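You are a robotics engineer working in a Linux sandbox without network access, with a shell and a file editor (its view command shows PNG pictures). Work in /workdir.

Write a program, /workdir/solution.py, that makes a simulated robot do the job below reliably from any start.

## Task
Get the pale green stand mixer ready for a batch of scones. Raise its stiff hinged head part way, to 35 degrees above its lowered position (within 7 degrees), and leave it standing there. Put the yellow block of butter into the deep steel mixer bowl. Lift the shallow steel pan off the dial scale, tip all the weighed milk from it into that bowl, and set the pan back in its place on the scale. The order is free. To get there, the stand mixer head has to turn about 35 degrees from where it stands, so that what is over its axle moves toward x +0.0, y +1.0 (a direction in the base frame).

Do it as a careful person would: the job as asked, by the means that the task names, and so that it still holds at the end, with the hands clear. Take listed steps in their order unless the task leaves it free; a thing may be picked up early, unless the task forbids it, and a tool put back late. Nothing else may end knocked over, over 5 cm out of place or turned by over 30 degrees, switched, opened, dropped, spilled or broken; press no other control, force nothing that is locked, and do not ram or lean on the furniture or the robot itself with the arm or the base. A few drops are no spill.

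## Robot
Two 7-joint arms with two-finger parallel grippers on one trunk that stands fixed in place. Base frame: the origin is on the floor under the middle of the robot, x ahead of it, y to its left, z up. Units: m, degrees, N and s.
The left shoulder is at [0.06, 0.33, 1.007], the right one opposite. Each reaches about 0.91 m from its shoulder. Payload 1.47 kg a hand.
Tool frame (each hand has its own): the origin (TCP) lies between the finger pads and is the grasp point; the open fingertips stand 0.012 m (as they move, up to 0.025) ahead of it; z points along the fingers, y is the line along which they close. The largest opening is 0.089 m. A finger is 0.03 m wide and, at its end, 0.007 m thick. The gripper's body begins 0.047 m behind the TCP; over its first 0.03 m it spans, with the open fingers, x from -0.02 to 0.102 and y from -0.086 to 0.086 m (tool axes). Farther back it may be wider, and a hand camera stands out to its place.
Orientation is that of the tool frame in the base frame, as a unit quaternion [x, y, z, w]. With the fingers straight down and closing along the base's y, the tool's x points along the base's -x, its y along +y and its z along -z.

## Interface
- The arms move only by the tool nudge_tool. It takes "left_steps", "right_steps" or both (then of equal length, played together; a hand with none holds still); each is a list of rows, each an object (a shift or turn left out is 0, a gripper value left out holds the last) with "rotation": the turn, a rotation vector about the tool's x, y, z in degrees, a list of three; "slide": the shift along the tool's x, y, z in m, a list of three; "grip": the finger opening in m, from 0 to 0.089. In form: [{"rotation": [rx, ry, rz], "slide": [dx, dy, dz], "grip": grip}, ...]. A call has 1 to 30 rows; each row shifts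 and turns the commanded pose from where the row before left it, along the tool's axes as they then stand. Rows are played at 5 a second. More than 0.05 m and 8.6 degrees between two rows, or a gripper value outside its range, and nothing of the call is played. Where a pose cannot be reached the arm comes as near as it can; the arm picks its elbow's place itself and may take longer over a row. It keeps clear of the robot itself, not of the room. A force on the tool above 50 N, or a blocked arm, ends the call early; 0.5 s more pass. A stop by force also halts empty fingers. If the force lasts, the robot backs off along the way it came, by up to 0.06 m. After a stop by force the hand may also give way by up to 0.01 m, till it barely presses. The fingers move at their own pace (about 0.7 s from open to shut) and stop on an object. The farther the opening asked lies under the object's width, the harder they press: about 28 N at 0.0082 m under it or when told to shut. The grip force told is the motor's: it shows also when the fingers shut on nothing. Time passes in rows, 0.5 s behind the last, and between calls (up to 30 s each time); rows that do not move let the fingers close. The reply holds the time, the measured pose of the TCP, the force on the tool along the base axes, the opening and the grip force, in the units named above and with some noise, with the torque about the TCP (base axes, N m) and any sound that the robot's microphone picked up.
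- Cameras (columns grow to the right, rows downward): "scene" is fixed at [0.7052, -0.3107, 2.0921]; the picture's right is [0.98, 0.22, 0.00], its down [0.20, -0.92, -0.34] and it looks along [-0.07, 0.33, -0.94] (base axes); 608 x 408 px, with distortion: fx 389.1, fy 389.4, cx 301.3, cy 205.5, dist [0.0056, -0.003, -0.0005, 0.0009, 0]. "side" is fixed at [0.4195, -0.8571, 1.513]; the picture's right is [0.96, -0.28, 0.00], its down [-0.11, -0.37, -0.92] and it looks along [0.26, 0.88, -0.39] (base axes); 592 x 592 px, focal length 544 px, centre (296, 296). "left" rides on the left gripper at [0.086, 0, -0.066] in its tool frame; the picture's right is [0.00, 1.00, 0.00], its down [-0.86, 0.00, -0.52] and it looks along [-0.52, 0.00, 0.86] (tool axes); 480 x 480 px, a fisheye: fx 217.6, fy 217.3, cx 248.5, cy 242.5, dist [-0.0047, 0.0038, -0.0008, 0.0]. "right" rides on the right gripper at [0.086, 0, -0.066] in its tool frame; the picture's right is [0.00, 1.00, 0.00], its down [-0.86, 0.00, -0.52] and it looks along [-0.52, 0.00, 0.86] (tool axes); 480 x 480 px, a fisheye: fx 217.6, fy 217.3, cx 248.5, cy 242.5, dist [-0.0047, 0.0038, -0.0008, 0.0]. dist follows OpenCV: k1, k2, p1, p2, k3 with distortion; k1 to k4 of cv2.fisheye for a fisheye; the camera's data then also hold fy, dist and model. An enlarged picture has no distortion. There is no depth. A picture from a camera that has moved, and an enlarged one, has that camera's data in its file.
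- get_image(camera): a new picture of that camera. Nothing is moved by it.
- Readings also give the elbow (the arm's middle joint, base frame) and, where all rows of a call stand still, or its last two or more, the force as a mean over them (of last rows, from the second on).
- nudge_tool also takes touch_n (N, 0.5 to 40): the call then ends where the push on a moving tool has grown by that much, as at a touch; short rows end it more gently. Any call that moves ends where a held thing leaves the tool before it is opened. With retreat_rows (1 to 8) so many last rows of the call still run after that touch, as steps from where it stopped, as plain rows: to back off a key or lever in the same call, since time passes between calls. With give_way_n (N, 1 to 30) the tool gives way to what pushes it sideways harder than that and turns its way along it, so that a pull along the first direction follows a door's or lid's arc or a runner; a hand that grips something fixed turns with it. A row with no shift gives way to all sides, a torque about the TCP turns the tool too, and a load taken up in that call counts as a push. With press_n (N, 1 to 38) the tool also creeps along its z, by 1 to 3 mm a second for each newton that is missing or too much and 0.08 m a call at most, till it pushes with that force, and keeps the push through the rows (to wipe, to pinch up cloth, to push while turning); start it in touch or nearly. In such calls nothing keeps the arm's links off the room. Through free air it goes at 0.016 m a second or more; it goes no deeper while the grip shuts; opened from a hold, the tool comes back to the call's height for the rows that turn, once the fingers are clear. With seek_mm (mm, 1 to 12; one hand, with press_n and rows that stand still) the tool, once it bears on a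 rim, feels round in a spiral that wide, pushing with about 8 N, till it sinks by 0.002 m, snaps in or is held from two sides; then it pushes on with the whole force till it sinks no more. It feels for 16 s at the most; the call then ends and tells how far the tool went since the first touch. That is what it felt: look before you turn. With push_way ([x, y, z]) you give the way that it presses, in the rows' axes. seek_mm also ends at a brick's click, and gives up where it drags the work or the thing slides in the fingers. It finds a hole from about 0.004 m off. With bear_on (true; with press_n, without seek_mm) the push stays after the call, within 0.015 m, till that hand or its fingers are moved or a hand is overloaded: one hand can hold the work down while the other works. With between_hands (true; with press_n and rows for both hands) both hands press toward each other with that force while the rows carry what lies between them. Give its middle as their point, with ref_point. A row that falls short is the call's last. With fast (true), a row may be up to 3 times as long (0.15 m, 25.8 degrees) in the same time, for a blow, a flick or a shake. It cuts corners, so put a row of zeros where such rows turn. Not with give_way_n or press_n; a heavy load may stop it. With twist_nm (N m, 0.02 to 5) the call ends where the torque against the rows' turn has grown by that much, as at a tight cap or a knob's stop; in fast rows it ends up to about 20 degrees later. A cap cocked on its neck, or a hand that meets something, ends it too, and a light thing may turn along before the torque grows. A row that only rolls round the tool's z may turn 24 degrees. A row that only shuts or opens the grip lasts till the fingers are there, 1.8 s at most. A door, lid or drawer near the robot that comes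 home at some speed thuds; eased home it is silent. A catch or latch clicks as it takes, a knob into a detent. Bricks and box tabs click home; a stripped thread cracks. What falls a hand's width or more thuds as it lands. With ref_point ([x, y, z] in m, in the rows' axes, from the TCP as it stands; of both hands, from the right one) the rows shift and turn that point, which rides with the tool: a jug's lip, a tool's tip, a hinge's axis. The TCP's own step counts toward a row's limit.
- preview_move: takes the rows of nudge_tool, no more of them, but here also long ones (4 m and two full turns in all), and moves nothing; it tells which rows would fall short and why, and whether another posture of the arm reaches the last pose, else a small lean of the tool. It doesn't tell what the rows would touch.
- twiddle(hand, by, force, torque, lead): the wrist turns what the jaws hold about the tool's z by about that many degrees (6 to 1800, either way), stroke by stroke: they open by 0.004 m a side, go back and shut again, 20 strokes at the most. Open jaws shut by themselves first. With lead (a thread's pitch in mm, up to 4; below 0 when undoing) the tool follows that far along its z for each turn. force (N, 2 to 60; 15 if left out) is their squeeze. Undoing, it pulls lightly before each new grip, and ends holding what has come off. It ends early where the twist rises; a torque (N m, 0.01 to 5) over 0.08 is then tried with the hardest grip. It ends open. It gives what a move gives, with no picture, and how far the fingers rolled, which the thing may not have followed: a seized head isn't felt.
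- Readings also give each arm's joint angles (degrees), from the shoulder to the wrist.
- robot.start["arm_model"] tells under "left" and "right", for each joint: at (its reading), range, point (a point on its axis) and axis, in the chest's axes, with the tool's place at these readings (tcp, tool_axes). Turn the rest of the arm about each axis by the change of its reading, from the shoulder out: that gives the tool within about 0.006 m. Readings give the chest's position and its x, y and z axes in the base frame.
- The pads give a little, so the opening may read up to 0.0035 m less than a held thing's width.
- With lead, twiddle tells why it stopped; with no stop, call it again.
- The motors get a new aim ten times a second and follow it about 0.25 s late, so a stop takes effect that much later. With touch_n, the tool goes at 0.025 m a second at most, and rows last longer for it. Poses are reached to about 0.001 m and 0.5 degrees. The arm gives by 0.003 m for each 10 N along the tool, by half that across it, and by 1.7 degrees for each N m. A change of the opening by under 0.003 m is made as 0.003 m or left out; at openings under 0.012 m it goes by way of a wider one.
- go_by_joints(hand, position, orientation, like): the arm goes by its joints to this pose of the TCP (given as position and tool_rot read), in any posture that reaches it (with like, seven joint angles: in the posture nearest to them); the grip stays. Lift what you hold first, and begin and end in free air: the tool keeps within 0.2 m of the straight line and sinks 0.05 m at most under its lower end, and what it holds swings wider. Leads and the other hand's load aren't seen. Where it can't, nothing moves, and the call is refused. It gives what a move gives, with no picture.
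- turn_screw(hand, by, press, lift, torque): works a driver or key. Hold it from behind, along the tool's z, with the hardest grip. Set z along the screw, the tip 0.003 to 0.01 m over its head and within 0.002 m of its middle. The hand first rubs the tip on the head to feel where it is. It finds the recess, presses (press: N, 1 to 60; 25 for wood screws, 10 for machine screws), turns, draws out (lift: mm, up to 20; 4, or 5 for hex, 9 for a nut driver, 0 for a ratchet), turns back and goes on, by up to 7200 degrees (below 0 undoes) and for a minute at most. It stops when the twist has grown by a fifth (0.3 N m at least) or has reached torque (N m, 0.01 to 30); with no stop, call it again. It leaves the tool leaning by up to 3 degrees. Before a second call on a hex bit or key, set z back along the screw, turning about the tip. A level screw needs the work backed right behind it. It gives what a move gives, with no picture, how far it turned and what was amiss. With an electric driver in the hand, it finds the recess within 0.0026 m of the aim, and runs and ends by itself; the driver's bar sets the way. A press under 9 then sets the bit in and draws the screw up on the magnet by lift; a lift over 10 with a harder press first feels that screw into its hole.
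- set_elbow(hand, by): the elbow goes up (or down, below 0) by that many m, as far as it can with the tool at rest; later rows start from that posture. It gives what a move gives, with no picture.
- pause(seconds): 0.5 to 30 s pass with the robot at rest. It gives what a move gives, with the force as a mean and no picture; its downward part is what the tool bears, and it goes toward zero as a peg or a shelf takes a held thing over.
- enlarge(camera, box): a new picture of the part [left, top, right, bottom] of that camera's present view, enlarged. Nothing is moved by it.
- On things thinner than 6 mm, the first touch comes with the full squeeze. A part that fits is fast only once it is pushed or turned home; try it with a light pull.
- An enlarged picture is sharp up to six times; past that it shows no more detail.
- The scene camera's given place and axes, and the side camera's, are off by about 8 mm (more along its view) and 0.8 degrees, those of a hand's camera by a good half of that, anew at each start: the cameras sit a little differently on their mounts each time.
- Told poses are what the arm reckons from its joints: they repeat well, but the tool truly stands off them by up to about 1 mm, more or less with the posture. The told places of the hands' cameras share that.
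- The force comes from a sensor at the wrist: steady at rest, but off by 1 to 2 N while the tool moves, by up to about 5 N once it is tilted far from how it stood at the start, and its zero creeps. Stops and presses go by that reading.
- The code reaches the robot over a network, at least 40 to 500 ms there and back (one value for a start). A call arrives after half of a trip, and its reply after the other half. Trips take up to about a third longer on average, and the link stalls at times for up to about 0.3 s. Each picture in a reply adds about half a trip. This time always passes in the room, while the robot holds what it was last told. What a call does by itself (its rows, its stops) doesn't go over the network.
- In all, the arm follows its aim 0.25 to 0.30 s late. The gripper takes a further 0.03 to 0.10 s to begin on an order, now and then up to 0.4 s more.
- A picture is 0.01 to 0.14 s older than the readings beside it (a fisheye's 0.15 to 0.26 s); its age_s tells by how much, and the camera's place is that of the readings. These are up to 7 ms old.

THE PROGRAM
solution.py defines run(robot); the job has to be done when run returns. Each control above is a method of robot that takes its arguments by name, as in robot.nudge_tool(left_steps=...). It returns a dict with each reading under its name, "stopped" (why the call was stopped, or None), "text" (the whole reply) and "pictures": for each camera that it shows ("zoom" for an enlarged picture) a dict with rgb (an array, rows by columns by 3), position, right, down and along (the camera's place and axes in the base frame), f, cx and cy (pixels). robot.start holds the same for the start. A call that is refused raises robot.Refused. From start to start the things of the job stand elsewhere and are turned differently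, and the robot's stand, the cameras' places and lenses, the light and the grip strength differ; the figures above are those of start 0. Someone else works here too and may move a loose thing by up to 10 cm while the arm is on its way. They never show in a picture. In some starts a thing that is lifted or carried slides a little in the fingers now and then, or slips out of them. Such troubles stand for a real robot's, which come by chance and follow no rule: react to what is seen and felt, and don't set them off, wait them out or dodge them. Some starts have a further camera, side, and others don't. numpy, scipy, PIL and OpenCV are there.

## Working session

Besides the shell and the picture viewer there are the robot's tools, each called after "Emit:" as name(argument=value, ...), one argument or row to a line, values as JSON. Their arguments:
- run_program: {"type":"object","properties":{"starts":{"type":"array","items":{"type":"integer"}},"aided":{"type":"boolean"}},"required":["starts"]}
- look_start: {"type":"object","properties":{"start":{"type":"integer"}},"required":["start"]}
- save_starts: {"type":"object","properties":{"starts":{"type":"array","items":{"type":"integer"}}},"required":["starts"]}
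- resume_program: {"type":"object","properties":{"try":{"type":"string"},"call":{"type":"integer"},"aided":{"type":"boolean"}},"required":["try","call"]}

Start 0 reads:
t: 0.0
left_position: [0.3278, 0.3298, 1.2293]
left_tool_rot: [0.0, 1.0, 0.001, 0.003]
left_contact_force: [0.0, 0.0, 0.0]
left_ft_torque: [0.0, 0.0, 0.0]
left_width: 0.0887
left_gripper_force: 0.1
left_joint angles: [87.0, -51.2, -32.6, 97.2, -31.2, 124.9, -133.9]
left_elbow: [0.078, 0.5321, 1.2248]
right_position: [0.3267, -0.3297, 1.2297]
right_tool_rot: [0.0, 1.0, 0.0, 0.0]
right_contact_force: [0.0, 0.0, 0.0]
right_ft_torque: [0.0, 0.0, 0.0]
right_width: 0.0887
right_gripper_force: 0.1
right_joint angles: [60.4, -40.2, -28.5, 99.1, -20.0, 116.0, -151.2]
right_elbow: [0.006, -0.476, 1.2613]
chest position: [-0.0, -0.0, 1.0069]
chest axes: [[1.0, 0.0, 0.0], [0.0, 1.0, 0.0], [0.0, 0.0, 1.0]]
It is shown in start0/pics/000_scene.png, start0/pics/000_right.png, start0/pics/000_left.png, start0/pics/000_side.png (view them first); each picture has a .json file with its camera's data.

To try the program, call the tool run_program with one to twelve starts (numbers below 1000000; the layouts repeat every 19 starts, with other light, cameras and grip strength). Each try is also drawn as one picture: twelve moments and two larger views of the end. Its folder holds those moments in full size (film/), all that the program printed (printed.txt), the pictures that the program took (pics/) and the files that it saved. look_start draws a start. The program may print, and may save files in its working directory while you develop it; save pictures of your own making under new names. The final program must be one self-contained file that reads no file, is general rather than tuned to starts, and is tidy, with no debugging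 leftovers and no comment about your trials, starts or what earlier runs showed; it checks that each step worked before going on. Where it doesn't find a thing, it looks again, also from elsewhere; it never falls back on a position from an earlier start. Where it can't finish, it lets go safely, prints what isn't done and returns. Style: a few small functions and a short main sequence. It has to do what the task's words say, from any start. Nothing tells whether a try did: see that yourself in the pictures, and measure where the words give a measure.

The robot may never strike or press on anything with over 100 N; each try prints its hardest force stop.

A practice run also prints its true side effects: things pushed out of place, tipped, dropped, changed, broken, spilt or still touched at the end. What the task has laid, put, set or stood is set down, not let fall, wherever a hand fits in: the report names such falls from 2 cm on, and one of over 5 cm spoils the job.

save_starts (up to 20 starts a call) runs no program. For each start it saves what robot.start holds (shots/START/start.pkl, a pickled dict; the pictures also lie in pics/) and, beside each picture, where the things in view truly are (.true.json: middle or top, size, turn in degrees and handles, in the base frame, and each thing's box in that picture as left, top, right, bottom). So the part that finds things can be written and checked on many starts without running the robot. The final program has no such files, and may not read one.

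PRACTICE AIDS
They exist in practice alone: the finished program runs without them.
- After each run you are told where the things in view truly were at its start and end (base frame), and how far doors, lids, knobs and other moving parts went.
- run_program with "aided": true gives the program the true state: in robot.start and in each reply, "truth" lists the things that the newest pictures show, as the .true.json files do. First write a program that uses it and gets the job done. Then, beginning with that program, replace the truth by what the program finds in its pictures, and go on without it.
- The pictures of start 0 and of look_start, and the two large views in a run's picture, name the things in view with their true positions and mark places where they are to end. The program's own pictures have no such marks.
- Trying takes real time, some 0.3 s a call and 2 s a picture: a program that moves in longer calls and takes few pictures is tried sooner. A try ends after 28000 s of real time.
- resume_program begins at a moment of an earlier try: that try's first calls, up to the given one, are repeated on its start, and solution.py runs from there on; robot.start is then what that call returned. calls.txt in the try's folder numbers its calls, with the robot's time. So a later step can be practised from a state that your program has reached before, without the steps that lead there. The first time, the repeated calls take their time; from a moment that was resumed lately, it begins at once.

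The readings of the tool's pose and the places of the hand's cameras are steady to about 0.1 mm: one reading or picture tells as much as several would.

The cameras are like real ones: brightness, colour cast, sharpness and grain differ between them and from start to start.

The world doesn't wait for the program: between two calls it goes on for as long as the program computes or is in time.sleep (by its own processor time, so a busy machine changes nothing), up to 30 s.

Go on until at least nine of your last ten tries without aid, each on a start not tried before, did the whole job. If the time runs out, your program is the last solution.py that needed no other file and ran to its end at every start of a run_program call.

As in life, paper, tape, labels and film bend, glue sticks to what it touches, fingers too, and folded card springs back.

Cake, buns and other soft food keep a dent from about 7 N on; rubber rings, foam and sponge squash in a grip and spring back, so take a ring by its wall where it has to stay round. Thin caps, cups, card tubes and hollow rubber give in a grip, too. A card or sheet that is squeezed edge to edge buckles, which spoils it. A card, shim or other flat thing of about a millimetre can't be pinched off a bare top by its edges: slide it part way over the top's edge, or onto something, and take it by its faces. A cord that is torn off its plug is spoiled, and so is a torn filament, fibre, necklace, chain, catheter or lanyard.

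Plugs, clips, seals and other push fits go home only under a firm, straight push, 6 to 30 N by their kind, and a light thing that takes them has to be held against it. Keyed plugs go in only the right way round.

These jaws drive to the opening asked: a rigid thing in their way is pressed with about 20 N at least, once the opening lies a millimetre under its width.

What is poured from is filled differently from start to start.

```bash
cd /workdir; ls -laR . | head -60; cat start0/pics/*.json; nproc; free -g; python3 -V
```

```text
.:
total 16
drwxr-xr-x  4 agent agent 4096 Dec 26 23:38 .
drwxr-xr-x 22 root  root  4096 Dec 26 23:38 ..
drwxr-xr-x  2 agent agent 4096 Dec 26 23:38 pics
drwxr-xr-x  3 agent agent 4096 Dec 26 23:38 start0

./pics:
total 8
drwxr-xr-x 2 agent agent 4096 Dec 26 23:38 .
drwxr-xr-x 4 agent agent 4096 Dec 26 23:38 ..

./start0:
total 12
drwxr-xr-x 3 agent agent 4096 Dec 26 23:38 .
drwxr-xr-x 4 agent agent 4096 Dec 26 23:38 ..
drwxr-xr-x 2 agent agent 4096 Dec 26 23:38 pics

./start0/pics:
total 1460
drwxr-xr-x 2 agent agent   4096 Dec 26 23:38 .
drwxr-xr-x 3 agent agent   4096 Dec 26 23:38 ..
-rw-r--r-- 1 agent agent    270 Jan  1  1970 000_left.json
-rw-r--r-- 1 agent agent 267047 Jan  1  1970 000_left.png
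-rw-r--r-- 1 agent agent    268 Jan  1  1970 000_right.json
-rw-r--r-- 1 agent agent 305870 Jan  1  1970 000_right.png
-rw-r--r-- 1 agent agent    275 Jan  1  1970 000_scene.json
-rw-r--r-- 1 agent agent 375252 Jan  1  1970 000_scene.png
-rw-r--r-- 1 agent agent    196 Jan  1  1970 000_side.json
-rw-r--r-- 1 agent agent 514009 Jan  1  1970 000_side.png
{"position": [0.2409, 0.3297, 1.2945], "right": [-0.0007, 1.0, 0.0024], "down": [0.8543, -0.0007, 0.5198], "along": [0.5198, 0.0025, -0.8543], "f": 217.6, "cx": 248.5, "cy": 242.5, "fy": 217.3, "dist": [-0.0047, 0.0038, -0.0008, 0.0], "model": "fisheye", "age_s": 0.216}{"position": [0.24, -0.3293, 1.2954], "right": [-0.0014, 1.0, 0.0011], "down": [0.8572, 0.0006, 0.5151], "along": [0.5151, 0.0016, -0.8572], "f": 217.6, "cx": 248.5, "cy": 242.5, "fy": 217.3, "dist": [-0.0047, 0.0038, -0.0008, 0.0], "model": "fisheye", "age_s": 0.222}{"position": [0.7052, -0.3107, 2.0921], "right": [0.9762, 0.217, 0.0], "down": [0.2039, -0.9172, -0.3422], "along": [-0.0743, 0.3341, -0.9396], "f": 389.1, "cx": 301.3, "cy": 205.5, "fy": 389.4, "dist": [0.0056, -0.003, -0.0005, 0.0009, 0], "model": "radial", "age_s": 0.078}{"position": [0.4195, -0.8571, 1.513], "right": [0.9609, -0.2769, 0.0], "down": [-0.108, -0.3749, -0.9207], "along": [0.255, 0.8847, -0.3902], "f": 544.3, "cx": 296.0, "cy": 296.0, "age_s": 0.089}2
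               total        used        free      shared  buff/cache   available
Mem:               3           0           3           0           0           3
Swap:              0           0           0
Python 3.13.15
```

View /workdir/start0/pics/000_scene.png

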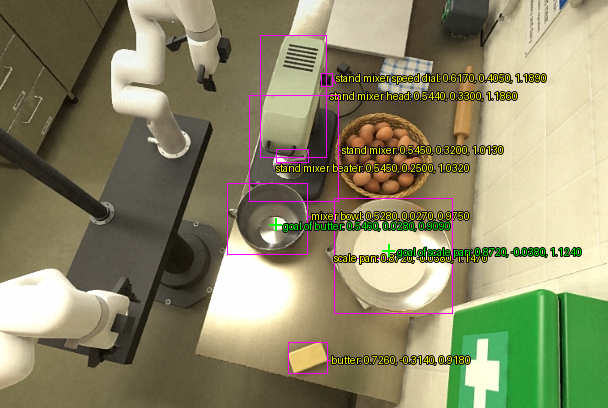

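View /workdir/start0/pics/000_side.png

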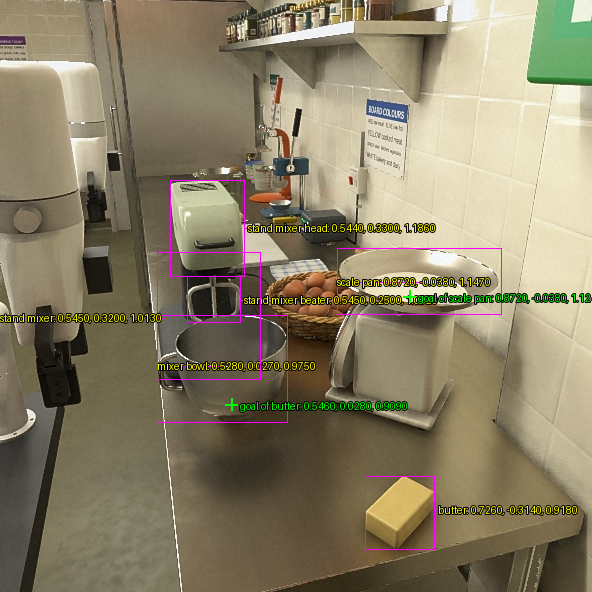

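View /workdir/start0/pics/000_left.png

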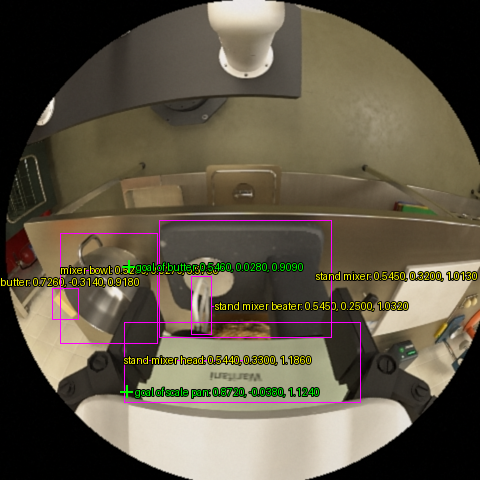

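View /workdir/start0/pics/000_right.png

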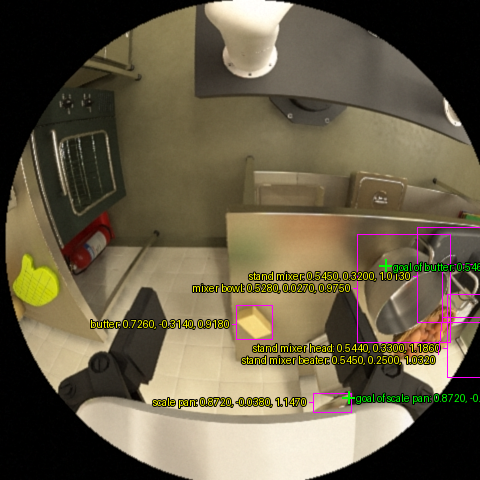

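Emit:
save_starts(
  starts=[0,1,2,3,4,5,6,7,8,9,10,11,12,13,14,15,16,17,18],
)

```text
shots/0: start.pkl, pics/000_scene.true.json, pics/000_right.true.json, pics/000_left.true.json, pics/000_side.true.json
shots/1: start.pkl, pics/000_scene.true.json, pics/000_right.true.json, pics/000_left.true.json, pics/000_side.true.json
shots/2: start.pkl, pics/000_scene.true.json, pics/000_right.true.json, pics/000_left.true.json, pics/000_side.true.json
shots/3: start.pkl, pics/000_scene.true.json, pics/000_right.true.json, pics/000_left.true.json, pics/000_side.true.json
shots/4: start.pkl, pics/000_scene.true.json, pics/000_right.true.json, pics/000_left.true.json, pics/000_side.true.json
shots/5: start.pkl, pics/000_scene.true.json, pics/000_right.true.json, pics/000_left.true.json, pics/000_side.true.json
shots/6: start.pkl, pics/000_scene.true.json, pics/000_right.true.json, pics/000_left.true.json, pics/000_side.true.json
shots/7: start.pkl, pics/000_scene.true.json, pics/000_right.true.json, pics/000_left.true.json, pics/000_side.true.json
shots/8: start.pkl, pics/000_scene.true.json, pics/000_right.true.json, pics/000_left.true.json, pics/000_side.true.json
shots/9: start.pkl, pics/000_scene.true.json, pics/000_right.true.json, pics/000_left.true.json, pics/000_side.true.json
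shots/10: start.pkl, pics/000_scene.true.json, pics/000_right.true.json, pics/000_left.true.json, pics/000_side.true.json
shots/11: start.pkl, pics/000_scene.true.json, pics/000_right.true.json, pics/000_left.true.json, pics/000_side.true.json
shots/12: start.pkl, pics/000_scene.true.json, pics/000_right.true.json, pics/000_left.true.json, pics/000_side.true.json
shots/13: start.pkl, pics/000_scene.true.json, pics/000_right.true.json, pics/000_left.true.json, pics/000_side.true.json
shots/14: start.pkl, pics/000_scene.true.json, pics/000_right.true.json, pics/000_left.true.json, pics/000_side.true.json
shots/15: start.pkl, pics/000_scene.true.json, pics/000_right.true.json, pics/000_left.true.json, pics/000_side.true.json
shots/16: start.pkl, pics/000_scene.true.json, pics/000_right.true.json, pics/000_left.true.json, pics/000_side.true.json
shots/17: start.pkl, pics/000_scene.true.json, pics/000_right.true.json, pics/000_left.true.json, pics/000_side.true.json
shots/18: start.pkl, pics/000_scene.true.json, pics/000_right.true.json, pics/000_left.true.json, pics/000_side.true.json
```

```bash
cd /workdir; ls shots/0/pics shots/1/pics; cat shots/0/pics/000_scene.true.json; echo; python3 -c "
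import pickle,numpy as np
s=pickle.load(open('shots/0/start.pkl','rb'))
for k,v in s.items():
    if k=='pictures':
        for c,p in v.items(): print(c,{a:(b.shape if a=='rgb' else b) for a,b in p.items()})
    else: print(k,':',v)
"; pip list 2>/dev/null
```

```text
shots/0/pics:
000_left.json
000_left.png
000_left.true.json
000_right.json
000_right.png
000_right.true.json
000_scene.json
000_scene.png
000_scene.true.json
000_side.json
000_side.png
000_side.true.json

shots/1/pics:
000_left.json
000_left.png
000_left.true.json
000_right.json
000_right.png
000_right.true.json
000_scene.json
000_scene.png
000_scene.true.json
000_side.json
000_side.png
000_side.true.json
{"time_s": 0.0, "things": [{"name": "stand mixer head", "centre": [0.544, 0.33, 1.186], "handles": [[0.544, 0.154, 1.188]], "moves": "turns", "axis": [-1.0, 0.0, 0.0], "pivot": [0.545, 0.455, 1.133], "now": -0.0, "shut_open": [0.0, 50.0], "box": [260, 35, 326, 157]}, {"name": "butter", "centre": [0.726, -0.314, 0.918], "size": [0.1, 0.055, 0.036], "yaw": 32.0, "tilt": 0, "foot_top_z": [0.9, 0.936], "box": [288, 342, 327, 373]}, {"name": "mixer bowl", "centre": [0.528, 0.027, 0.975], "size": [0.237, 0.2, 0.15], "yaw": -178.0, "tilt": 0, "foot_top_z": [0.9, 1.05], "handles": [[0.416, 0.023, 1.0]], "box": [227, 183, 307, 254]}, {"name": "scale pan", "centre": [0.872, -0.038, 1.147], "size": [0.278, 0.271, 0.046], "yaw": -180.0, "tilt": 0, "foot_top_z": [1.124, 1.169], "box": [334, 198, 452, 313]}, {"name": "stand mixer speed dial", "centre": [0.617, 0.405, 1.189], "handles": [[0.616, 0.405, 1.189]], "moves": "turns", "axis": [-1.0, 0.0, 0.0], "pivot": [0.606, 0.405, 1.189], "now": 0.0, "shut_open": [0.0, 120.0], "box": [321, 73, 332, 86]}, {"name": "stand mixer beater", "centre": [0.545, 0.25, 1.032], "moves":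 "turns", "axis": [0.0, 0.0, 1.0], "pivot": [0.545, 0.25, 1.088], "now": 0.0, "shut_open": [0.0, 180.0], "box": [276, 149, 308, 162]}, {"name": "stand mixer", "centre": [0.545, 0.32, 1.013], "size": [0.254, 0.35, 0.224], "yaw": 0.0, "tilt": 0, "foot_top_z": [0.9, 1.125], "box": [249, 95, 338, 201]}]}
stopped : None
text : t: 0.0
left_position: [0.3278, 0.3298, 1.2293]
left_tool_rot: [0.0, 1.0, 0.001, 0.003]
left_contact_force: [0.0, 0.0, 0.0]
left_ft_torque: [0.0, 0.0, 0.0]
left_width: 0.0887
left_gripper_force: 0.1
left_joint angles: [87.0, -51.2, -32.6, 97.2, -31.2, 124.9, -133.9]
left_elbow: [0.078, 0.5321, 1.2248]
right_position: [0.3267, -0.3297, 1.2297]
right_tool_rot: [0.0, 1.0, 0.0, 0.0]
right_contact_force: [0.0, 0.0, 0.0]
right_ft_torque: [0.0, 0.0, 0.0]
right_width: 0.0887
right_gripper_force: 0.1
right_joint angles: [60.4, -40.2, -28.5, 99.1, -20.0, 116.0, -151.2]
right_elbow: [0.006, -0.476, 1.2613]
chest position: [-0.0, -0.0, 1.0069]
chest axes: [[1.0, 0.0, 0.0], [0.0, 1.0, 0.0], [0.0, 0.0, 1.0]]
t : 0.0
left_position : [0.3278, 0.3298, 1.2293]
left_tool_rot : [0.0, 1.0, 0.001, 0.003]
left_contact_force : [0.0, 0.0, 0.0]
left_ft_torque : [0.0, 0.0, 0.0]
left_width : 0.0887
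left_gripper_force : 0.1
left_joint angles : [87.0, -51.2, -32.6, 97.2, -31.2, 124.9, -133.9]
left_elbow : [0.078, 0.5321, 1.2248]
right_position : [0.3267, -0.3297, 1.2297]
right_tool_rot : [0.0, 1.0, 0.0, 0.0]
right_contact_force : [0.0, 0.0, 0.0]
right_ft_torque : [0.0, 0.0, 0.0]
right_width : 0.0887
right_gripper_force : 0.1
right_joint angles : [60.4, -40.2, -28.5, 99.1, -20.0, 116.0, -151.2]
right_elbow : [0.006, -0.476, 1.2613]
chest position : [-0.0, -0.0, 1.0069]
chest axes : [[1.0, 0.0, 0.0], [0.0, 1.0, 0.0], [0.0, 0.0, 1.0]]
scene {'position': array([ 0.7052, -0.3107,  2.0921]), 'right': array([0.9762, 0.217 , 0.    ]), 'down': array([ 0.2039, -0.9172, -0.3422]), 'along': array([-0.0743,  0.3341, -0.9396]), 'f': 389.1, 'cx': 301.3, 'cy': 205.5, 'fy': 389.4, 'dist': array([ 0.0056, -0.003 , -0.0005,  0.0009,  0.    ]), 'model': 'radial', 'age_s': 0.078, 'rgb': (408, 608, 3)}
right {'position': array([ 0.24  , -0.3293,  1.2954]), 'right': array([-0.0014,  1.    ,  0.0011]), 'down': array([8.572e-01, 6.000e-04, 5.151e-01]), 'along': array([ 0.5151,  0.0016, -0.8572]), 'f': 217.6, 'cx': 248.5, 'cy': 242.5, 'fy': 217.3, 'dist': array([-0.0047,  0.0038, -0.0008,  0.    ]), 'model': 'fisheye', 'age_s': 0.222, 'rgb': (480, 480, 3)}
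left {'position': array([0.2409, 0.3297, 1.2945]), 'right': array([-7.0e-04,  1.0e+00,  2.4e-03]), 'down': array([ 8.543e-01, -7.000e-04,  5.198e-01]), 'along': array([ 0.5198,  0.0025, -0.8543]), 'f': 217.6, 'cx': 248.5, 'cy': 242.5, 'fy': 217.3, 'dist': array([-0.0047,  0.0038, -0.0008,  0.    ]), 'model': 'fisheye', 'age_s': 0.216, 'rgb': (480, 480, 3)}
side {'position': array([ 0.4195, -0.8571,  1.513 ]), 'right': array([ 0.9609, -0.2769,  0.    ]), 'down': array([-0.108 , -0.3749, -0.9207]), 'along': array([ 0.255 ,  0.8847, -0.3902]), 'f': 544.3, 'cx': 296.0, 'cy': 296.0, 'age_s': 0.089, 'rgb': (592, 592, 3)}
arm_model : {'left': {'at': [87.02, -51.24, -32.57, 97.18, -31.19, 124.9, -133.9], 'range': [[-175.0, 175.0], [-116.0, 118.0], [-175.0, 175.0], [-3.0, 181.0], [-175.0, 175.0], [-95.0, 178.0], [-175.0, 175.0]], 'point': [[0.06, 0.33, 0.0], [0.06, 0.33, 0.0], [0.0481, 0.5582, 0.1834], [0.0778, 0.532, 0.2179], [0.2739, 0.3841, 0.4689], [0.2739, 0.3841, 0.4689], [0.3271, 0.3296, 0.3721]], 'axis': [[0.0, 0.0, -1.0], [0.9987, 0.0519, 0.0], [0.0405, -0.7787, -0.6261], [0.824, 0.3804, -0.4198], [-0.5657, 0.5923, -0.5737], [0.7207, 0.6932, 0.0051], [-0.005, -0.0021, 1.0]], 'slides': [False, False, False, False, False, False, False], 'tcp': [0.3278, 0.3299, 0.2223], 'tool_axes': [[-1.0, 0.0003, -0.005], [0.0003, 1.0, 0.0021], [0.005, 0.0021, -1.0]]}, 'right': {'at': [60.4, -40.19, -28.48, 99.13, -19.99, 116.01, -151.2], 'range': [[-175.0, 175.0], [-116.0, 118.0], [-175.0, 175.0], [-3.0, 181.0], [-175.0, 175.0], [-95.0, 178.0], [-175.0, 175.0]], 'point': [[0.06, -0.33, 0.0], [0.06, -0.33, 0.0], [-0.0334, -0.4944, 0.2238], [0.0058, -0.4761, 0.2536], [0.2603, -0.3665, 0.4693], [0.2603, -0.3665, 0.4693], [0.3269, -0.3298, 0.3724]], 'axis': [[0.0, 0.0, 1.0], [-0.8695, 0.4939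, 0.0], [-0.3187, -0.5611, 0.7639], [-0.5843, 0.7509, 0.3077], [0.7874, 0.4329, 0.4389], [-0.482, 0.8762, 0.0006], [0.0001, 0.0007, -1.0]], 'slides': [False, False, False, False, False, False, False], 'tcp': [0.3269, -0.3297, 0.2226], 'tool_axes': [[-1.0, -0.0003, -0.0001], [-0.0003, 1.0, 0.0007], [0.0001, 0.0007, -1.0]]}}
```

```bash
cd /workdir; cat > summ.py <<'E'
import pickle,json,numpy as np,sys,glob
for i in range(19):
    s=pickle.load(open(f'shots/{i}/start.pkl','rb'))
    T={}
    for f in glob.glob(f'shots/{i}/pics/*.true.json'):
        for t in json.load(open(f))['things']: T[t['name']]=t
    print(i,list(s['pictures']), s['left_position'],s['right_position'], s['chest position'], s['pictures']['scene']['position'],s['pictures']['scene']['rgb'].shape, s['pictures']['scene']['f'],s['pictures']['left']['f'],s['pictures']['left']['rgb'].shape,s['pictures']['left'].get('model'))
    for n in ['stand mixer head','butter','mixer bowl','scale pan','stand mixer']:
        t=T.get(n)
        if t: print('   ',n,{k:v for k,v in t.items() if k not in('name','box','moves','tilt','shut_open')})
    print('    other',[k for k in T if k not in ['stand mixer head','butter','mixer bowl','scale pan','stand mixer','stand mixer speed dial','stand mixer beater']])
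E
python3 summ.py; python3 -c "import cv2,scipy,numpy;print(cv2.__version__,scipy.__version__,numpy.__version__)"; python3 -c "import matplotlib"
```

```text
0 ['scene', 'right', 'left', 'side'] [0.3278, 0.3298, 1.2293] [0.3267, -0.3297, 1.2297] [-0.0, -0.0, 1.0069] [ 0.7052 -0.3107  2.0921] (408, 608, 3) 389.1 217.6 (480, 480, 3) fisheye
    stand mixer head {'centre': [0.544, 0.33, 1.186], 'handles': [[0.544, 0.154, 1.188]], 'axis': [-1.0, 0.0, 0.0], 'pivot': [0.545, 0.455, 1.133], 'now': -0.0}
    butter {'centre': [0.726, -0.314, 0.918], 'size': [0.1, 0.055, 0.036], 'yaw': 32.0, 'foot_top_z': [0.9, 0.936]}
    mixer bowl {'centre': [0.528, 0.027, 0.975], 'size': [0.237, 0.2, 0.15], 'yaw': -178.0, 'foot_top_z': [0.9, 1.05], 'handles': [[0.416, 0.023, 1.0]]}
    scale pan {'centre': [0.872, -0.038, 1.147], 'size': [0.278, 0.271, 0.046], 'yaw': -180.0, 'foot_top_z': [1.124, 1.169]}
    stand mixer {'centre': [0.545, 0.32, 1.013], 'size': [0.254, 0.35, 0.224], 'yaw': 0.0, 'foot_top_z': [0.9, 1.125]}
    other []
1 ['scene', 'right', 'left', 'side'] [0.3269, 0.3304, 1.2294] [0.3271, -0.3307, 1.2298] [0.0001, -0.0001, 1.0069] [0.7583 0.2199 2.117 ] (408, 608, 3) 424.8 217.6 (480, 480, 3) fisheye
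    stand mixer head {'centre': [0.544, 0.28, 1.186], 'handles': [[0.544, 0.104, 1.188]], 'axis': [-1.0, 0.0, 0.0], 'pivot': [0.545, 0.405, 1.133], 'now': -0.0}
    butter {'centre': [0.717, -0.385, 0.918], 'size': [0.1, 0.055, 0.036], 'yaw': -159.0, 'foot_top_z': [0.9, 0.936]}
    mixer bowl {'centre': [0.505, -0.087, 0.975], 'size': [0.237, 0.2, 0.15], 'yaw': 179.0, 'foot_top_z': [0.9, 1.05], 'handles': [[0.393, -0.086, 1.0]]}
    scale pan {'centre': [0.872, -0.088, 1.147], 'size': [0.278, 0.271, 0.046], 'yaw': -180.0, 'foot_top_z': [1.124, 1.169]}
    stand mixer {'centre': [0.545, 0.27, 1.013], 'size': [0.254, 0.35, 0.224], 'yaw': 0.0, 'foot_top_z': [0.9, 1.125]}
    other []
2 ['scene', 'right', 'left', 'side'] [0.3273, 0.3298, 1.2301] [0.327, -0.3299, 1.2296] [0.0001, 0.0002, 1.007] [0.8498 0.069  2.122 ] (408, 608, 3) 327.7 217.6 (480, 480, 3) fisheye
    stand mixer head {'centre': [0.544, 0.33, 1.186], 'handles': [[0.544, 0.154, 1.188]], 'axis': [-1.0, 0.0, 0.0], 'pivot': [0.545, 0.455, 1.133], 'now': -0.0}
    butter {'centre': [0.596, -0.333, 0.918], 'size': [0.1, 0.055, 0.036], 'yaw': -16.0, 'foot_top_z': [0.9, 0.936]}
    mixer bowl {'centre': [0.516, -0.064, 0.975], 'size': [0.237, 0.2, 0.15], 'yaw': -55.0, 'foot_top_z': [0.9, 1.05], 'handles': [[0.58, -0.155, 1.0]]}
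    scale pan {'centre': [0.872, -0.038, 1.147], 'size': [0.278, 0.271, 0.046], 'yaw': -180.0, 'foot_top_z': [1.124, 1.169]}
    stand mixer {'centre': [0.545, 0.32, 1.013], 'size': [0.254, 0.35, 0.224], 'yaw': 0.0, 'foot_top_z': [0.9, 1.125]}
    other []
3 ['scene', 'right', 'left', 'side'] [0.3271, 0.3303, 1.2294] [0.3269, -0.3301, 1.2294] [-0.0, -0.0, 1.007] [ 0.829  -0.0788  2.1218] (408, 608, 3) 334.7 217.6 (480, 480, 3) fisheye
    stand mixer head {'centre': [0.544, 0.38, 1.186], 'handles': [[0.544, 0.204, 1.188]], 'axis': [-1.0, 0.0, 0.0], 'pivot': [0.545, 0.505, 1.133], 'now': -0.0}
    butter {'centre': [0.639, -0.271, 0.918], 'size': [0.1, 0.055, 0.036], 'yaw': -6.0, 'foot_top_z': [0.9, 0.936]}
    mixer bowl {'centre': [0.537, 0.043, 0.975], 'size': [0.237, 0.2, 0.15], 'yaw': 173.0, 'foot_top_z': [0.9, 1.05], 'handles': [[0.426, 0.057, 1.0]]}
    scale pan {'centre': [0.872, 0.012, 1.147], 'size': [0.278, 0.271, 0.046], 'yaw': -180.0, 'foot_top_z': [1.124, 1.169]}
    stand mixer {'centre': [0.545, 0.37, 1.013], 'size': [0.254, 0.35, 0.224], 'yaw': 0.0, 'foot_top_z': [0.9, 1.125]}
    other []
4 ['scene', 'right', 'left', 'side'] [0.3268, 0.3303, 1.2296] [0.327, -0.3303, 1.2294] [-0.0001, 0.0002, 1.0069] [ 0.7765 -0.0287  2.1336] (408, 608, 3) 315.6 217.6 (480, 480, 3) fisheye
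    stand mixer head {'centre': [0.544, 0.33, 1.186], 'handles': [[0.544, 0.154, 1.188]], 'axis': [-1.0, 0.0, 0.0], 'pivot': [0.545, 0.455, 1.133], 'now': -0.0}
    butter {'centre': [0.722, -0.304, 0.918], 'size': [0.1, 0.055, 0.036], 'yaw': 39.0, 'foot_top_z': [0.9, 0.936]}
    mixer bowl {'centre': [0.519, -0.027, 0.975], 'size': [0.237, 0.2, 0.15], 'yaw': -44.0, 'foot_top_z': [0.9, 1.05], 'handles': [[0.599, -0.105, 1.0]]}
    scale pan {'centre': [0.872, -0.038, 1.147], 'size': [0.278, 0.271, 0.046], 'yaw': -180.0, 'foot_top_z': [1.124, 1.169]}
    stand mixer {'centre': [0.545, 0.32, 1.013], 'size': [0.254, 0.35, 0.224], 'yaw': 0.0, 'foot_top_z': [0.9, 1.125]}
    other []
5 ['scene', 'right', 'left', 'side'] [0.3273, 0.3304, 1.2298] [0.3274, -0.33, 1.2295] [-0.0001, 0.0, 1.0069] [0.6929 0.0373 2.1517] (408, 608, 3) 329.4 217.6 (480, 480, 3) fisheye
    stand mixer head {'centre': [0.544, 0.33, 1.186], 'handles': [[0.544, 0.154, 1.188]], 'axis': [-1.0, 0.0, 0.0], 'pivot': [0.545, 0.455, 1.133], 'now': -0.0}
    butter {'centre': [0.492, -0.323, 0.918], 'size': [0.1, 0.055, 0.036], 'yaw': 10.0, 'foot_top_z': [0.9, 0.936]}
    mixer bowl {'centre': [0.583, -0.061, 0.975], 'size': [0.237, 0.2, 0.15], 'yaw': 88.0, 'foot_top_z': [0.9, 1.05], 'handles': [[0.587, 0.051, 1.0]]}
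    scale pan {'centre': [0.872, -0.038, 1.147], 'size': [0.278, 0.271, 0.046], 'yaw': -180.0, 'foot_top_z': [1.124, 1.169]}
    stand mixer {'centre': [0.545, 0.32, 1.013], 'size': [0.254, 0.35, 0.224], 'yaw': 0.0, 'foot_top_z': [0.9, 1.125]}
    other []
6 ['scene', 'right', 'left', 'side'] [0.3269, 0.3307, 1.2294] [0.3268, -0.3299, 1.229] [-0.0002, 0.0002, 1.0071] [0.6837 0.1146 2.1321] (408, 608, 3) 332.0 217.6 (480, 480, 3) fisheye
    stand mixer head {'centre': [0.544, 0.33, 1.186], 'handles': [[0.544, 0.154, 1.188]], 'axis': [-1.0, 0.0, 0.0], 'pivot': [0.545, 0.455, 1.133], 'now': -0.0}
    butter {'centre': [0.661, -0.29, 0.918], 'size': [0.1, 0.055, 0.036], 'yaw': 147.0, 'foot_top_z': [0.9, 0.936]}
    mixer bowl {'centre': [0.562, -0.07, 0.975], 'size': [0.237, 0.2, 0.15], 'yaw': 1.0, 'foot_top_z': [0.9, 1.05], 'handles': [[0.674, -0.068, 1.0]]}
    scale pan {'centre': [0.872, -0.038, 1.147], 'size': [0.278, 0.271, 0.046], 'yaw': -180.0, 'foot_top_z': [1.124, 1.169]}
    stand mixer {'centre': [0.545, 0.32, 1.013], 'size': [0.254, 0.35, 0.224], 'yaw': 0.0, 'foot_top_z': [0.9, 1.125]}
    other []
7 ['scene', 'right', 'left', 'side'] [0.3272, 0.3299, 1.2296] [0.3271, -0.3301, 1.2294] [-0.0, -0.0001, 1.0072] [ 0.7725 -0.1381  2.1491] (408, 608, 3) 389.0 217.6 (480, 480, 3) fisheye
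    stand mixer head {'centre': [0.544, 0.38, 1.186], 'handles': [[0.544, 0.204, 1.188]], 'axis': [-1.0, 0.0, 0.0], 'pivot': [0.545, 0.505, 1.133], 'now': -0.0}
    butter {'centre': [0.445, -0.27, 0.918], 'size': [0.1, 0.055, 0.036], 'yaw': 70.0, 'foot_top_z': [0.9, 0.936]}
    mixer bowl {'centre': [0.534, -0.013, 0.975], 'size': [0.237, 0.2, 0.15], 'yaw': 8.0, 'foot_top_z': [0.9, 1.05], 'handles': [[0.645, 0.003, 1.0]]}
    scale pan {'centre': [0.872, 0.012, 1.147], 'size': [0.278, 0.271, 0.046], 'yaw': -180.0, 'foot_top_z': [1.124, 1.169]}
    stand mixer {'centre': [0.545, 0.37, 1.013], 'size': [0.254, 0.35, 0.224], 'yaw': 0.0, 'foot_top_z': [0.9, 1.125]}
    other []
8 ['scene', 'right', 'left', 'side'] [0.3269, 0.3303, 1.2297] [0.327, -0.3299, 1.2294] [-0.0, -0.0, 1.0071] [ 0.8148 -0.0454  2.1134] (408, 608, 3) 294.7 217.6 (480, 480, 3) fisheye
    stand mixer head {'centre': [0.544, 0.28, 1.186], 'handles': [[0.544, 0.104, 1.188]], 'axis': [-1.0, 0.0, 0.0], 'pivot': [0.545, 0.405, 1.133], 'now': -0.0}
    butter {'centre': [0.718, -0.283, 0.918], 'size': [0.1, 0.055, 0.036], 'yaw': -101.0, 'foot_top_z': [0.9, 0.936]}
    mixer bowl {'centre': [0.524, -0.136, 0.975], 'size': [0.237, 0.2, 0.15], 'yaw': 87.0, 'foot_top_z': [0.9, 1.05], 'handles': [[0.53, -0.024, 1.0]]}
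    scale pan {'centre': [0.872, -0.088, 1.147], 'size': [0.278, 0.271, 0.046], 'yaw': -180.0, 'foot_top_z': [1.124, 1.169]}
    stand mixer {'centre': [0.545, 0.27, 1.013], 'size': [0.254, 0.35, 0.224], 'yaw': 0.0, 'foot_top_z': [0.9, 1.125]}
    other []
9 ['scene', 'right', 'left', 'side'] [0.3275, 0.3304, 1.2301] [0.3269, -0.3298, 1.2291] [-0.0001, 0.0002, 1.007] [ 0.9563 -0.0383  2.0951] (408, 608, 3) 343.4 217.6 (480, 480, 3) fisheye
    stand mixer head {'centre': [0.544, 0.33, 1.186], 'handles': [[0.544, 0.154, 1.188]], 'axis': [-1.0, 0.0, 0.0], 'pivot': [0.545, 0.455, 1.133], 'now': -0.0}
    butter {'centre': [0.571, -0.317, 0.918], 'size': [0.1, 0.055, 0.036], 'yaw': 83.0, 'foot_top_z': [0.9, 0.936]}
    mixer bowl {'centre': [0.539, -0.064, 0.975], 'size': [0.237, 0.2, 0.15], 'yaw': -46.0, 'foot_top_z': [0.9, 1.05], 'handles': [[0.616, -0.144, 1.0]]}
    scale pan {'centre': [0.872, -0.038, 1.147], 'size': [0.278, 0.271, 0.046], 'yaw': -180.0, 'foot_top_z': [1.124, 1.169]}
    stand mixer {'centre': [0.545, 0.32, 1.013], 'size': [0.254, 0.35, 0.224], 'yaw': 0.0, 'foot_top_z': [0.9, 1.125]}
    other []
10 ['scene', 'right', 'left', 'side'] [0.327, 0.3299, 1.2298] [0.3269, -0.33, 1.23] [0.0002, -0.0001, 1.007] [0.7798 0.1298 2.12  ] (408, 608, 3) 358.7 217.6 (480, 480, 3) fisheye
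    stand mixer head {'centre': [0.544, 0.33, 1.186], 'handles': [[0.544, 0.154, 1.188]], 'axis': [-1.0, 0.0, 0.0], 'pivot': [0.545, 0.455, 1.133], 'now': -0.0}
    butter {'centre': [0.58, -0.283, 0.918], 'size': [0.1, 0.055, 0.036], 'yaw': -138.0, 'foot_top_z': [0.9, 0.936]}
    mixer bowl {'centre': [0.517, -0.044, 0.975], 'size': [0.237, 0.2, 0.15], 'yaw': 168.0, 'foot_top_z': [0.9, 1.05], 'handles': [[0.408, -0.021, 1.0]]}
    scale pan {'centre': [0.872, -0.038, 1.147], 'size': [0.278, 0.271, 0.046], 'yaw': -180.0, 'foot_top_z': [1.124, 1.169]}
    stand mixer {'centre': [0.545, 0.32, 1.013], 'size': [0.254, 0.35, 0.224], 'yaw': 0.0, 'foot_top_z': [0.9, 1.125]}
    other []
11 ['scene', 'right', 'left', 'side'] [0.3266, 0.3298, 1.2295] [0.3271, -0.3297, 1.2301] [-0.0, 0.0001, 1.0071] [0.7465 0.0465 2.1323] (408, 608, 3) 314.4 217.6 (480, 480, 3) fisheye
    stand mixer head {'centre': [0.831, 0.344, 1.186], 'handles': [[0.706, 0.219, 1.188]], 'axis': [-0.71, 0.71, 0.0], 'pivot': [0.919, 0.431, 1.133], 'now': -0.0}
    butter {'centre': [0.356, -0.104, 0.918], 'size': [0.1, 0.055, 0.036], 'yaw': -78.0, 'foot_top_z': [0.9, 0.936]}
    mixer bowl {'centre': [0.538, 0.063, 0.975], 'size': [0.237, 0.2, 0.15], 'yaw': -91.0, 'foot_top_z': [0.9, 1.05], 'handles': [[0.537, -0.049, 1.0]]}
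    scale pan {'centre': [0.802, -0.148, 1.147], 'size': [0.278, 0.271, 0.046], 'yaw': 135.0, 'foot_top_z': [1.124, 1.169]}
    other []
12 ['scene', 'right', 'left', 'side'] [0.3273, 0.3305, 1.2294] [0.3269, -0.3301, 1.2297] [0.0001, 0.0, 1.007] [ 0.9343 -0.0651  2.101 ] (408, 608, 3) 339.9 217.6 (480, 480, 3) fisheye
    stand mixer head {'centre': [0.544, 0.28, 1.186], 'handles': [[0.544, 0.104, 1.188]], 'axis': [-1.0, 0.0, 0.0], 'pivot': [0.545, 0.405, 1.133], 'now': -0.0}
    butter {'centre': [0.559, -0.328, 0.918], 'size': [0.1, 0.055, 0.036], 'yaw': 72.0, 'foot_top_z': [0.9, 0.936]}
    mixer bowl {'centre': [0.535, -0.055, 0.975], 'size': [0.237, 0.2, 0.15], 'yaw': -176.0, 'foot_top_z': [0.9, 1.05], 'handles': [[0.423, -0.062, 1.0]]}
    scale pan {'centre': [0.872, -0.088, 1.147], 'size': [0.278, 0.271, 0.046], 'yaw': -180.0, 'foot_top_z': [1.124, 1.169]}
    stand mixer {'centre': [0.545, 0.27, 1.013], 'size': [0.254, 0.35, 0.224], 'yaw': 0.0, 'foot_top_z': [0.9, 1.125]}
    other []
13 ['scene', 'right', 'left', 'side'] [0.3273, 0.3305, 1.2301] [0.3269, -0.33, 1.2291] [0.0001, 0.0001, 1.0069] [0.7391 0.0503 2.1475] (408, 608, 3) 336.0 217.6 (480, 480, 3) fisheye
    stand mixer head {'centre': [0.544, 0.33, 1.186], 'handles': [[0.544, 0.154, 1.188]], 'axis': [-1.0, 0.0, 0.0], 'pivot': [0.545, 0.455, 1.133], 'now': -0.0}
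    butter {'centre': [0.454, -0.29, 0.918], 'size': [0.1, 0.055, 0.036], 'yaw': -150.0, 'foot_top_z': [0.9, 0.936]}
    mixer bowl {'centre': [0.553, -0.081, 0.975], 'size': [0.237, 0.2, 0.15], 'yaw': -102.0, 'foot_top_z': [0.9, 1.05], 'handles': [[0.529, -0.19, 1.0]]}
    scale pan {'centre': [0.872, -0.038, 1.147], 'size': [0.278, 0.271, 0.046], 'yaw': -180.0, 'foot_top_z': [1.124, 1.169]}
    stand mixer {'centre': [0.545, 0.32, 1.013], 'size': [0.254, 0.35, 0.224], 'yaw': 0.0, 'foot_top_z': [0.9, 1.125]}
    other []
14 ['scene', 'right', 'left', 'side'] [0.327, 0.3306, 1.2294] [0.3269, -0.3299, 1.2291] [0.0001, 0.0001, 1.0069] [ 0.452  -0.0874  2.148 ] (408, 608, 3) 302.1 217.6 (480, 480, 3) fisheye
    stand mixer head {'centre': [0.544, 0.33, 1.186], 'handles': [[0.544, 0.154, 1.188]], 'axis': [-1.0, 0.0, 0.0], 'pivot': [0.545, 0.455, 1.133], 'now': -0.0}
    butter {'centre': [0.456, -0.321, 0.918], 'size': [0.1, 0.055, 0.036], 'yaw': -115.0, 'foot_top_z': [0.9, 0.936]}
    mixer bowl {'centre': [0.501, -0.064, 0.975], 'size': [0.237, 0.2, 0.15], 'yaw': -3.0, 'foot_top_z': [0.9, 1.05], 'handles': [[0.613, -0.07, 1.0]]}
    scale pan {'centre': [0.872, -0.038, 1.147], 'size': [0.278, 0.271, 0.046], 'yaw': -180.0, 'foot_top_z': [1.124, 1.169]}
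    stand mixer {'centre': [0.545, 0.32, 1.013], 'size': [0.254, 0.35, 0.224], 'yaw': 0.0, 'foot_top_z': [0.9, 1.125]}
    other []
15 ['scene', 'right', 'left', 'side'] [0.3271, 0.3304, 1.2297] [0.3273, -0.3291, 1.2293] [0.0, -0.0001, 1.007] [0.4282 0.1624 2.1074] (408, 608, 3) 478.7 217.6 (480, 480, 3) fisheye
    stand mixer head {'centre': [0.544, 0.28, 1.186], 'handles': [[0.544, 0.104, 1.188]], 'axis': [-1.0, 0.0, 0.0], 'pivot': [0.545, 0.405, 1.133], 'now': -0.0}
    butter {'centre': [0.516, -0.324, 0.918], 'size': [0.1, 0.055, 0.036], 'yaw': -132.0, 'foot_top_z': [0.9, 0.936]}
    mixer bowl {'centre': [0.537, -0.08, 0.975], 'size': [0.237, 0.2, 0.15], 'yaw': -41.0, 'foot_top_z': [0.9, 1.05], 'handles': [[0.621, -0.153, 1.0]]}
    scale pan {'centre': [0.872, -0.088, 1.147], 'size': [0.278, 0.271, 0.046], 'yaw': -180.0, 'foot_top_z': [1.124, 1.169]}
    stand mixer {'centre': [0.545, 0.27, 1.013], 'size': [0.254, 0.35, 0.224], 'yaw': 0.0, 'foot_top_z': [0.9, 1.125]}
    other []
16 ['scene', 'right', 'left', 'side'] [0.3273, 0.3306, 1.2294] [0.3267, -0.3295, 1.2292] [-0.0, -0.0, 1.007] [ 0.7523 -0.1922  2.122 ] (408, 608, 3) 417.8 217.6 (480, 480, 3) fisheye
    stand mixer head {'centre': [0.544, 0.33, 1.186], 'handles': [[0.544, 0.154, 1.188]], 'axis': [-1.0, 0.0, 0.0], 'pivot': [0.545, 0.455, 1.133], 'now': -0.0}
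    butter {'centre': [0.467, -0.291, 0.918], 'size': [0.1, 0.055, 0.036], 'yaw': -34.0, 'foot_top_z': [0.9, 0.936]}
    mixer bowl {'centre': [0.536, -0.091, 0.975], 'size': [0.237, 0.2, 0.15], 'yaw': 176.0, 'foot_top_z': [0.9, 1.05], 'handles': [[0.424, -0.082, 1.0]]}
    scale pan {'centre': [0.872, -0.038, 1.147], 'size': [0.278, 0.271, 0.046], 'yaw': -180.0, 'foot_top_z': [1.124, 1.169]}
    stand mixer {'centre': [0.545, 0.32, 1.013], 'size': [0.254, 0.35, 0.224], 'yaw': 0.0, 'foot_top_z': [0.9, 1.125]}
    other []
17 ['scene', 'right', 'left', 'side'] [0.3271, 0.3305, 1.2297] [0.3268, -0.33, 1.2293] [-0.0001, -0.0001, 1.0067] [ 7.9780e-01 -1.5000e-03  2.1123e+00] (408, 608, 3) 303.1 217.6 (480, 480, 3) fisheye
    stand mixer head {'centre': [0.544, 0.38, 1.186], 'handles': [[0.544, 0.204, 1.188]], 'axis': [-1.0, 0.0, 0.0], 'pivot': [0.545, 0.505, 1.133], 'now': -0.0}
    butter {'centre': [0.496, -0.195, 0.918], 'size': [0.1, 0.055, 0.036], 'yaw': -161.0, 'foot_top_z': [0.9, 0.936]}
    mixer bowl {'centre': [0.524, 0.006, 0.975], 'size': [0.237, 0.2, 0.15], 'yaw': -101.0, 'foot_top_z': [0.9, 1.05], 'handles': [[0.503, -0.104, 1.0]]}
    scale pan {'centre': [0.872, 0.012, 1.147], 'size': [0.278, 0.271, 0.046], 'yaw': -180.0, 'foot_top_z': [1.124, 1.169]}
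    stand mixer {'centre': [0.545, 0.37, 1.013], 'size': [0.254, 0.35, 0.224], 'yaw': 0.0, 'foot_top_z': [0.9, 1.125]}
    other []
18 ['scene', 'right', 'left', 'side'] [0.3272, 0.3302, 1.2294] [0.3268, -0.3302, 1.2298] [-0.0001, -0.0, 1.007] [ 0.7105 -0.1248  2.1131] (408, 608, 3) 383.9 217.6 (480, 480, 3) fisheye
    stand mixer head {'centre': [0.544, 0.33, 1.186], 'handles': [[0.544, 0.154, 1.188]], 'axis': [-1.0, 0.0, 0.0], 'pivot': [0.545, 0.455, 1.133], 'now': -0.0}
    butter {'centre': [0.519, -0.215, 0.918], 'size': [0.1, 0.055, 0.036], 'yaw': 149.0, 'foot_top_z': [0.9, 0.936]}
    mixer bowl {'centre': [0.501, -0.005, 0.975], 'size': [0.237, 0.2, 0.15], 'yaw': 85.0, 'foot_top_z': [0.9, 1.05], 'handles': [[0.51, 0.107, 1.0]]}
    scale pan {'centre': [0.872, -0.038, 1.147], 'size': [0.278, 0.271, 0.046], 'yaw': -180.0, 'foot_top_z': [1.124, 1.169]}
    stand mixer {'centre': [0.545, 0.32, 1.013], 'size': [0.254, 0.35, 0.224], 'yaw': 0.0, 'foot_top_z': [0.9, 1.125]}
    other []
4.12.0 1.16.1 2.3.5Traceback (most recent call last):
  File "<string>", line 1, in <module>
    import matplotlib
ModuleNotFoundError: No module named 'matplotlib'
```

```bash
cd /workdir; cat > mont.py <<'E'
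import sys,cv2,numpy as np
def mont(ims,cols,w=None):
    if w: ims=[cv2.resize(i,(w,int(i.shape[0]*w/i.shape[1])),interpolation=cv2.INTER_AREA if w<i.shape[1] else cv2.INTER_CUBIC) for i in ims]
    H=max(i.shape[0] for i in ims);W=max(i.shape[1] for i in ims)
    rows=(len(ims)+cols-1)//cols
    out=np.zeros((rows*H,cols*W,3),np.uint8)
    for k,i in enumerate(ims):
        out[k//cols*H:k//cols*H+i.shape[0],k%cols*W:k%cols*W+i.shape[1]]=i
    return out
if __name__=='__main__':
    ims=[]
    for f in sys.argv[4:]:
        i=cv2.imread(f)
        if i is None: continue
        cv2.putText(i,f[-28:],(3,14),0,0.5,(0,0,255),1); ims.append(i)
    cv2.imwrite(sys.argv[1],mont(ims,int(sys.argv[2]),int(sys.argv[3]) or None))
E
mkdir -p v; python3 mont.py v/a.png 3 600 shots/{0,1,2,3,4,5,6,7,8}/pics/000_scene.png; python3 mont.py v/b.png 3 600 shots/{9,10,11,12,13,14,15,16,17,18}/pics/000_scene.png
```

```text
(no output)
```

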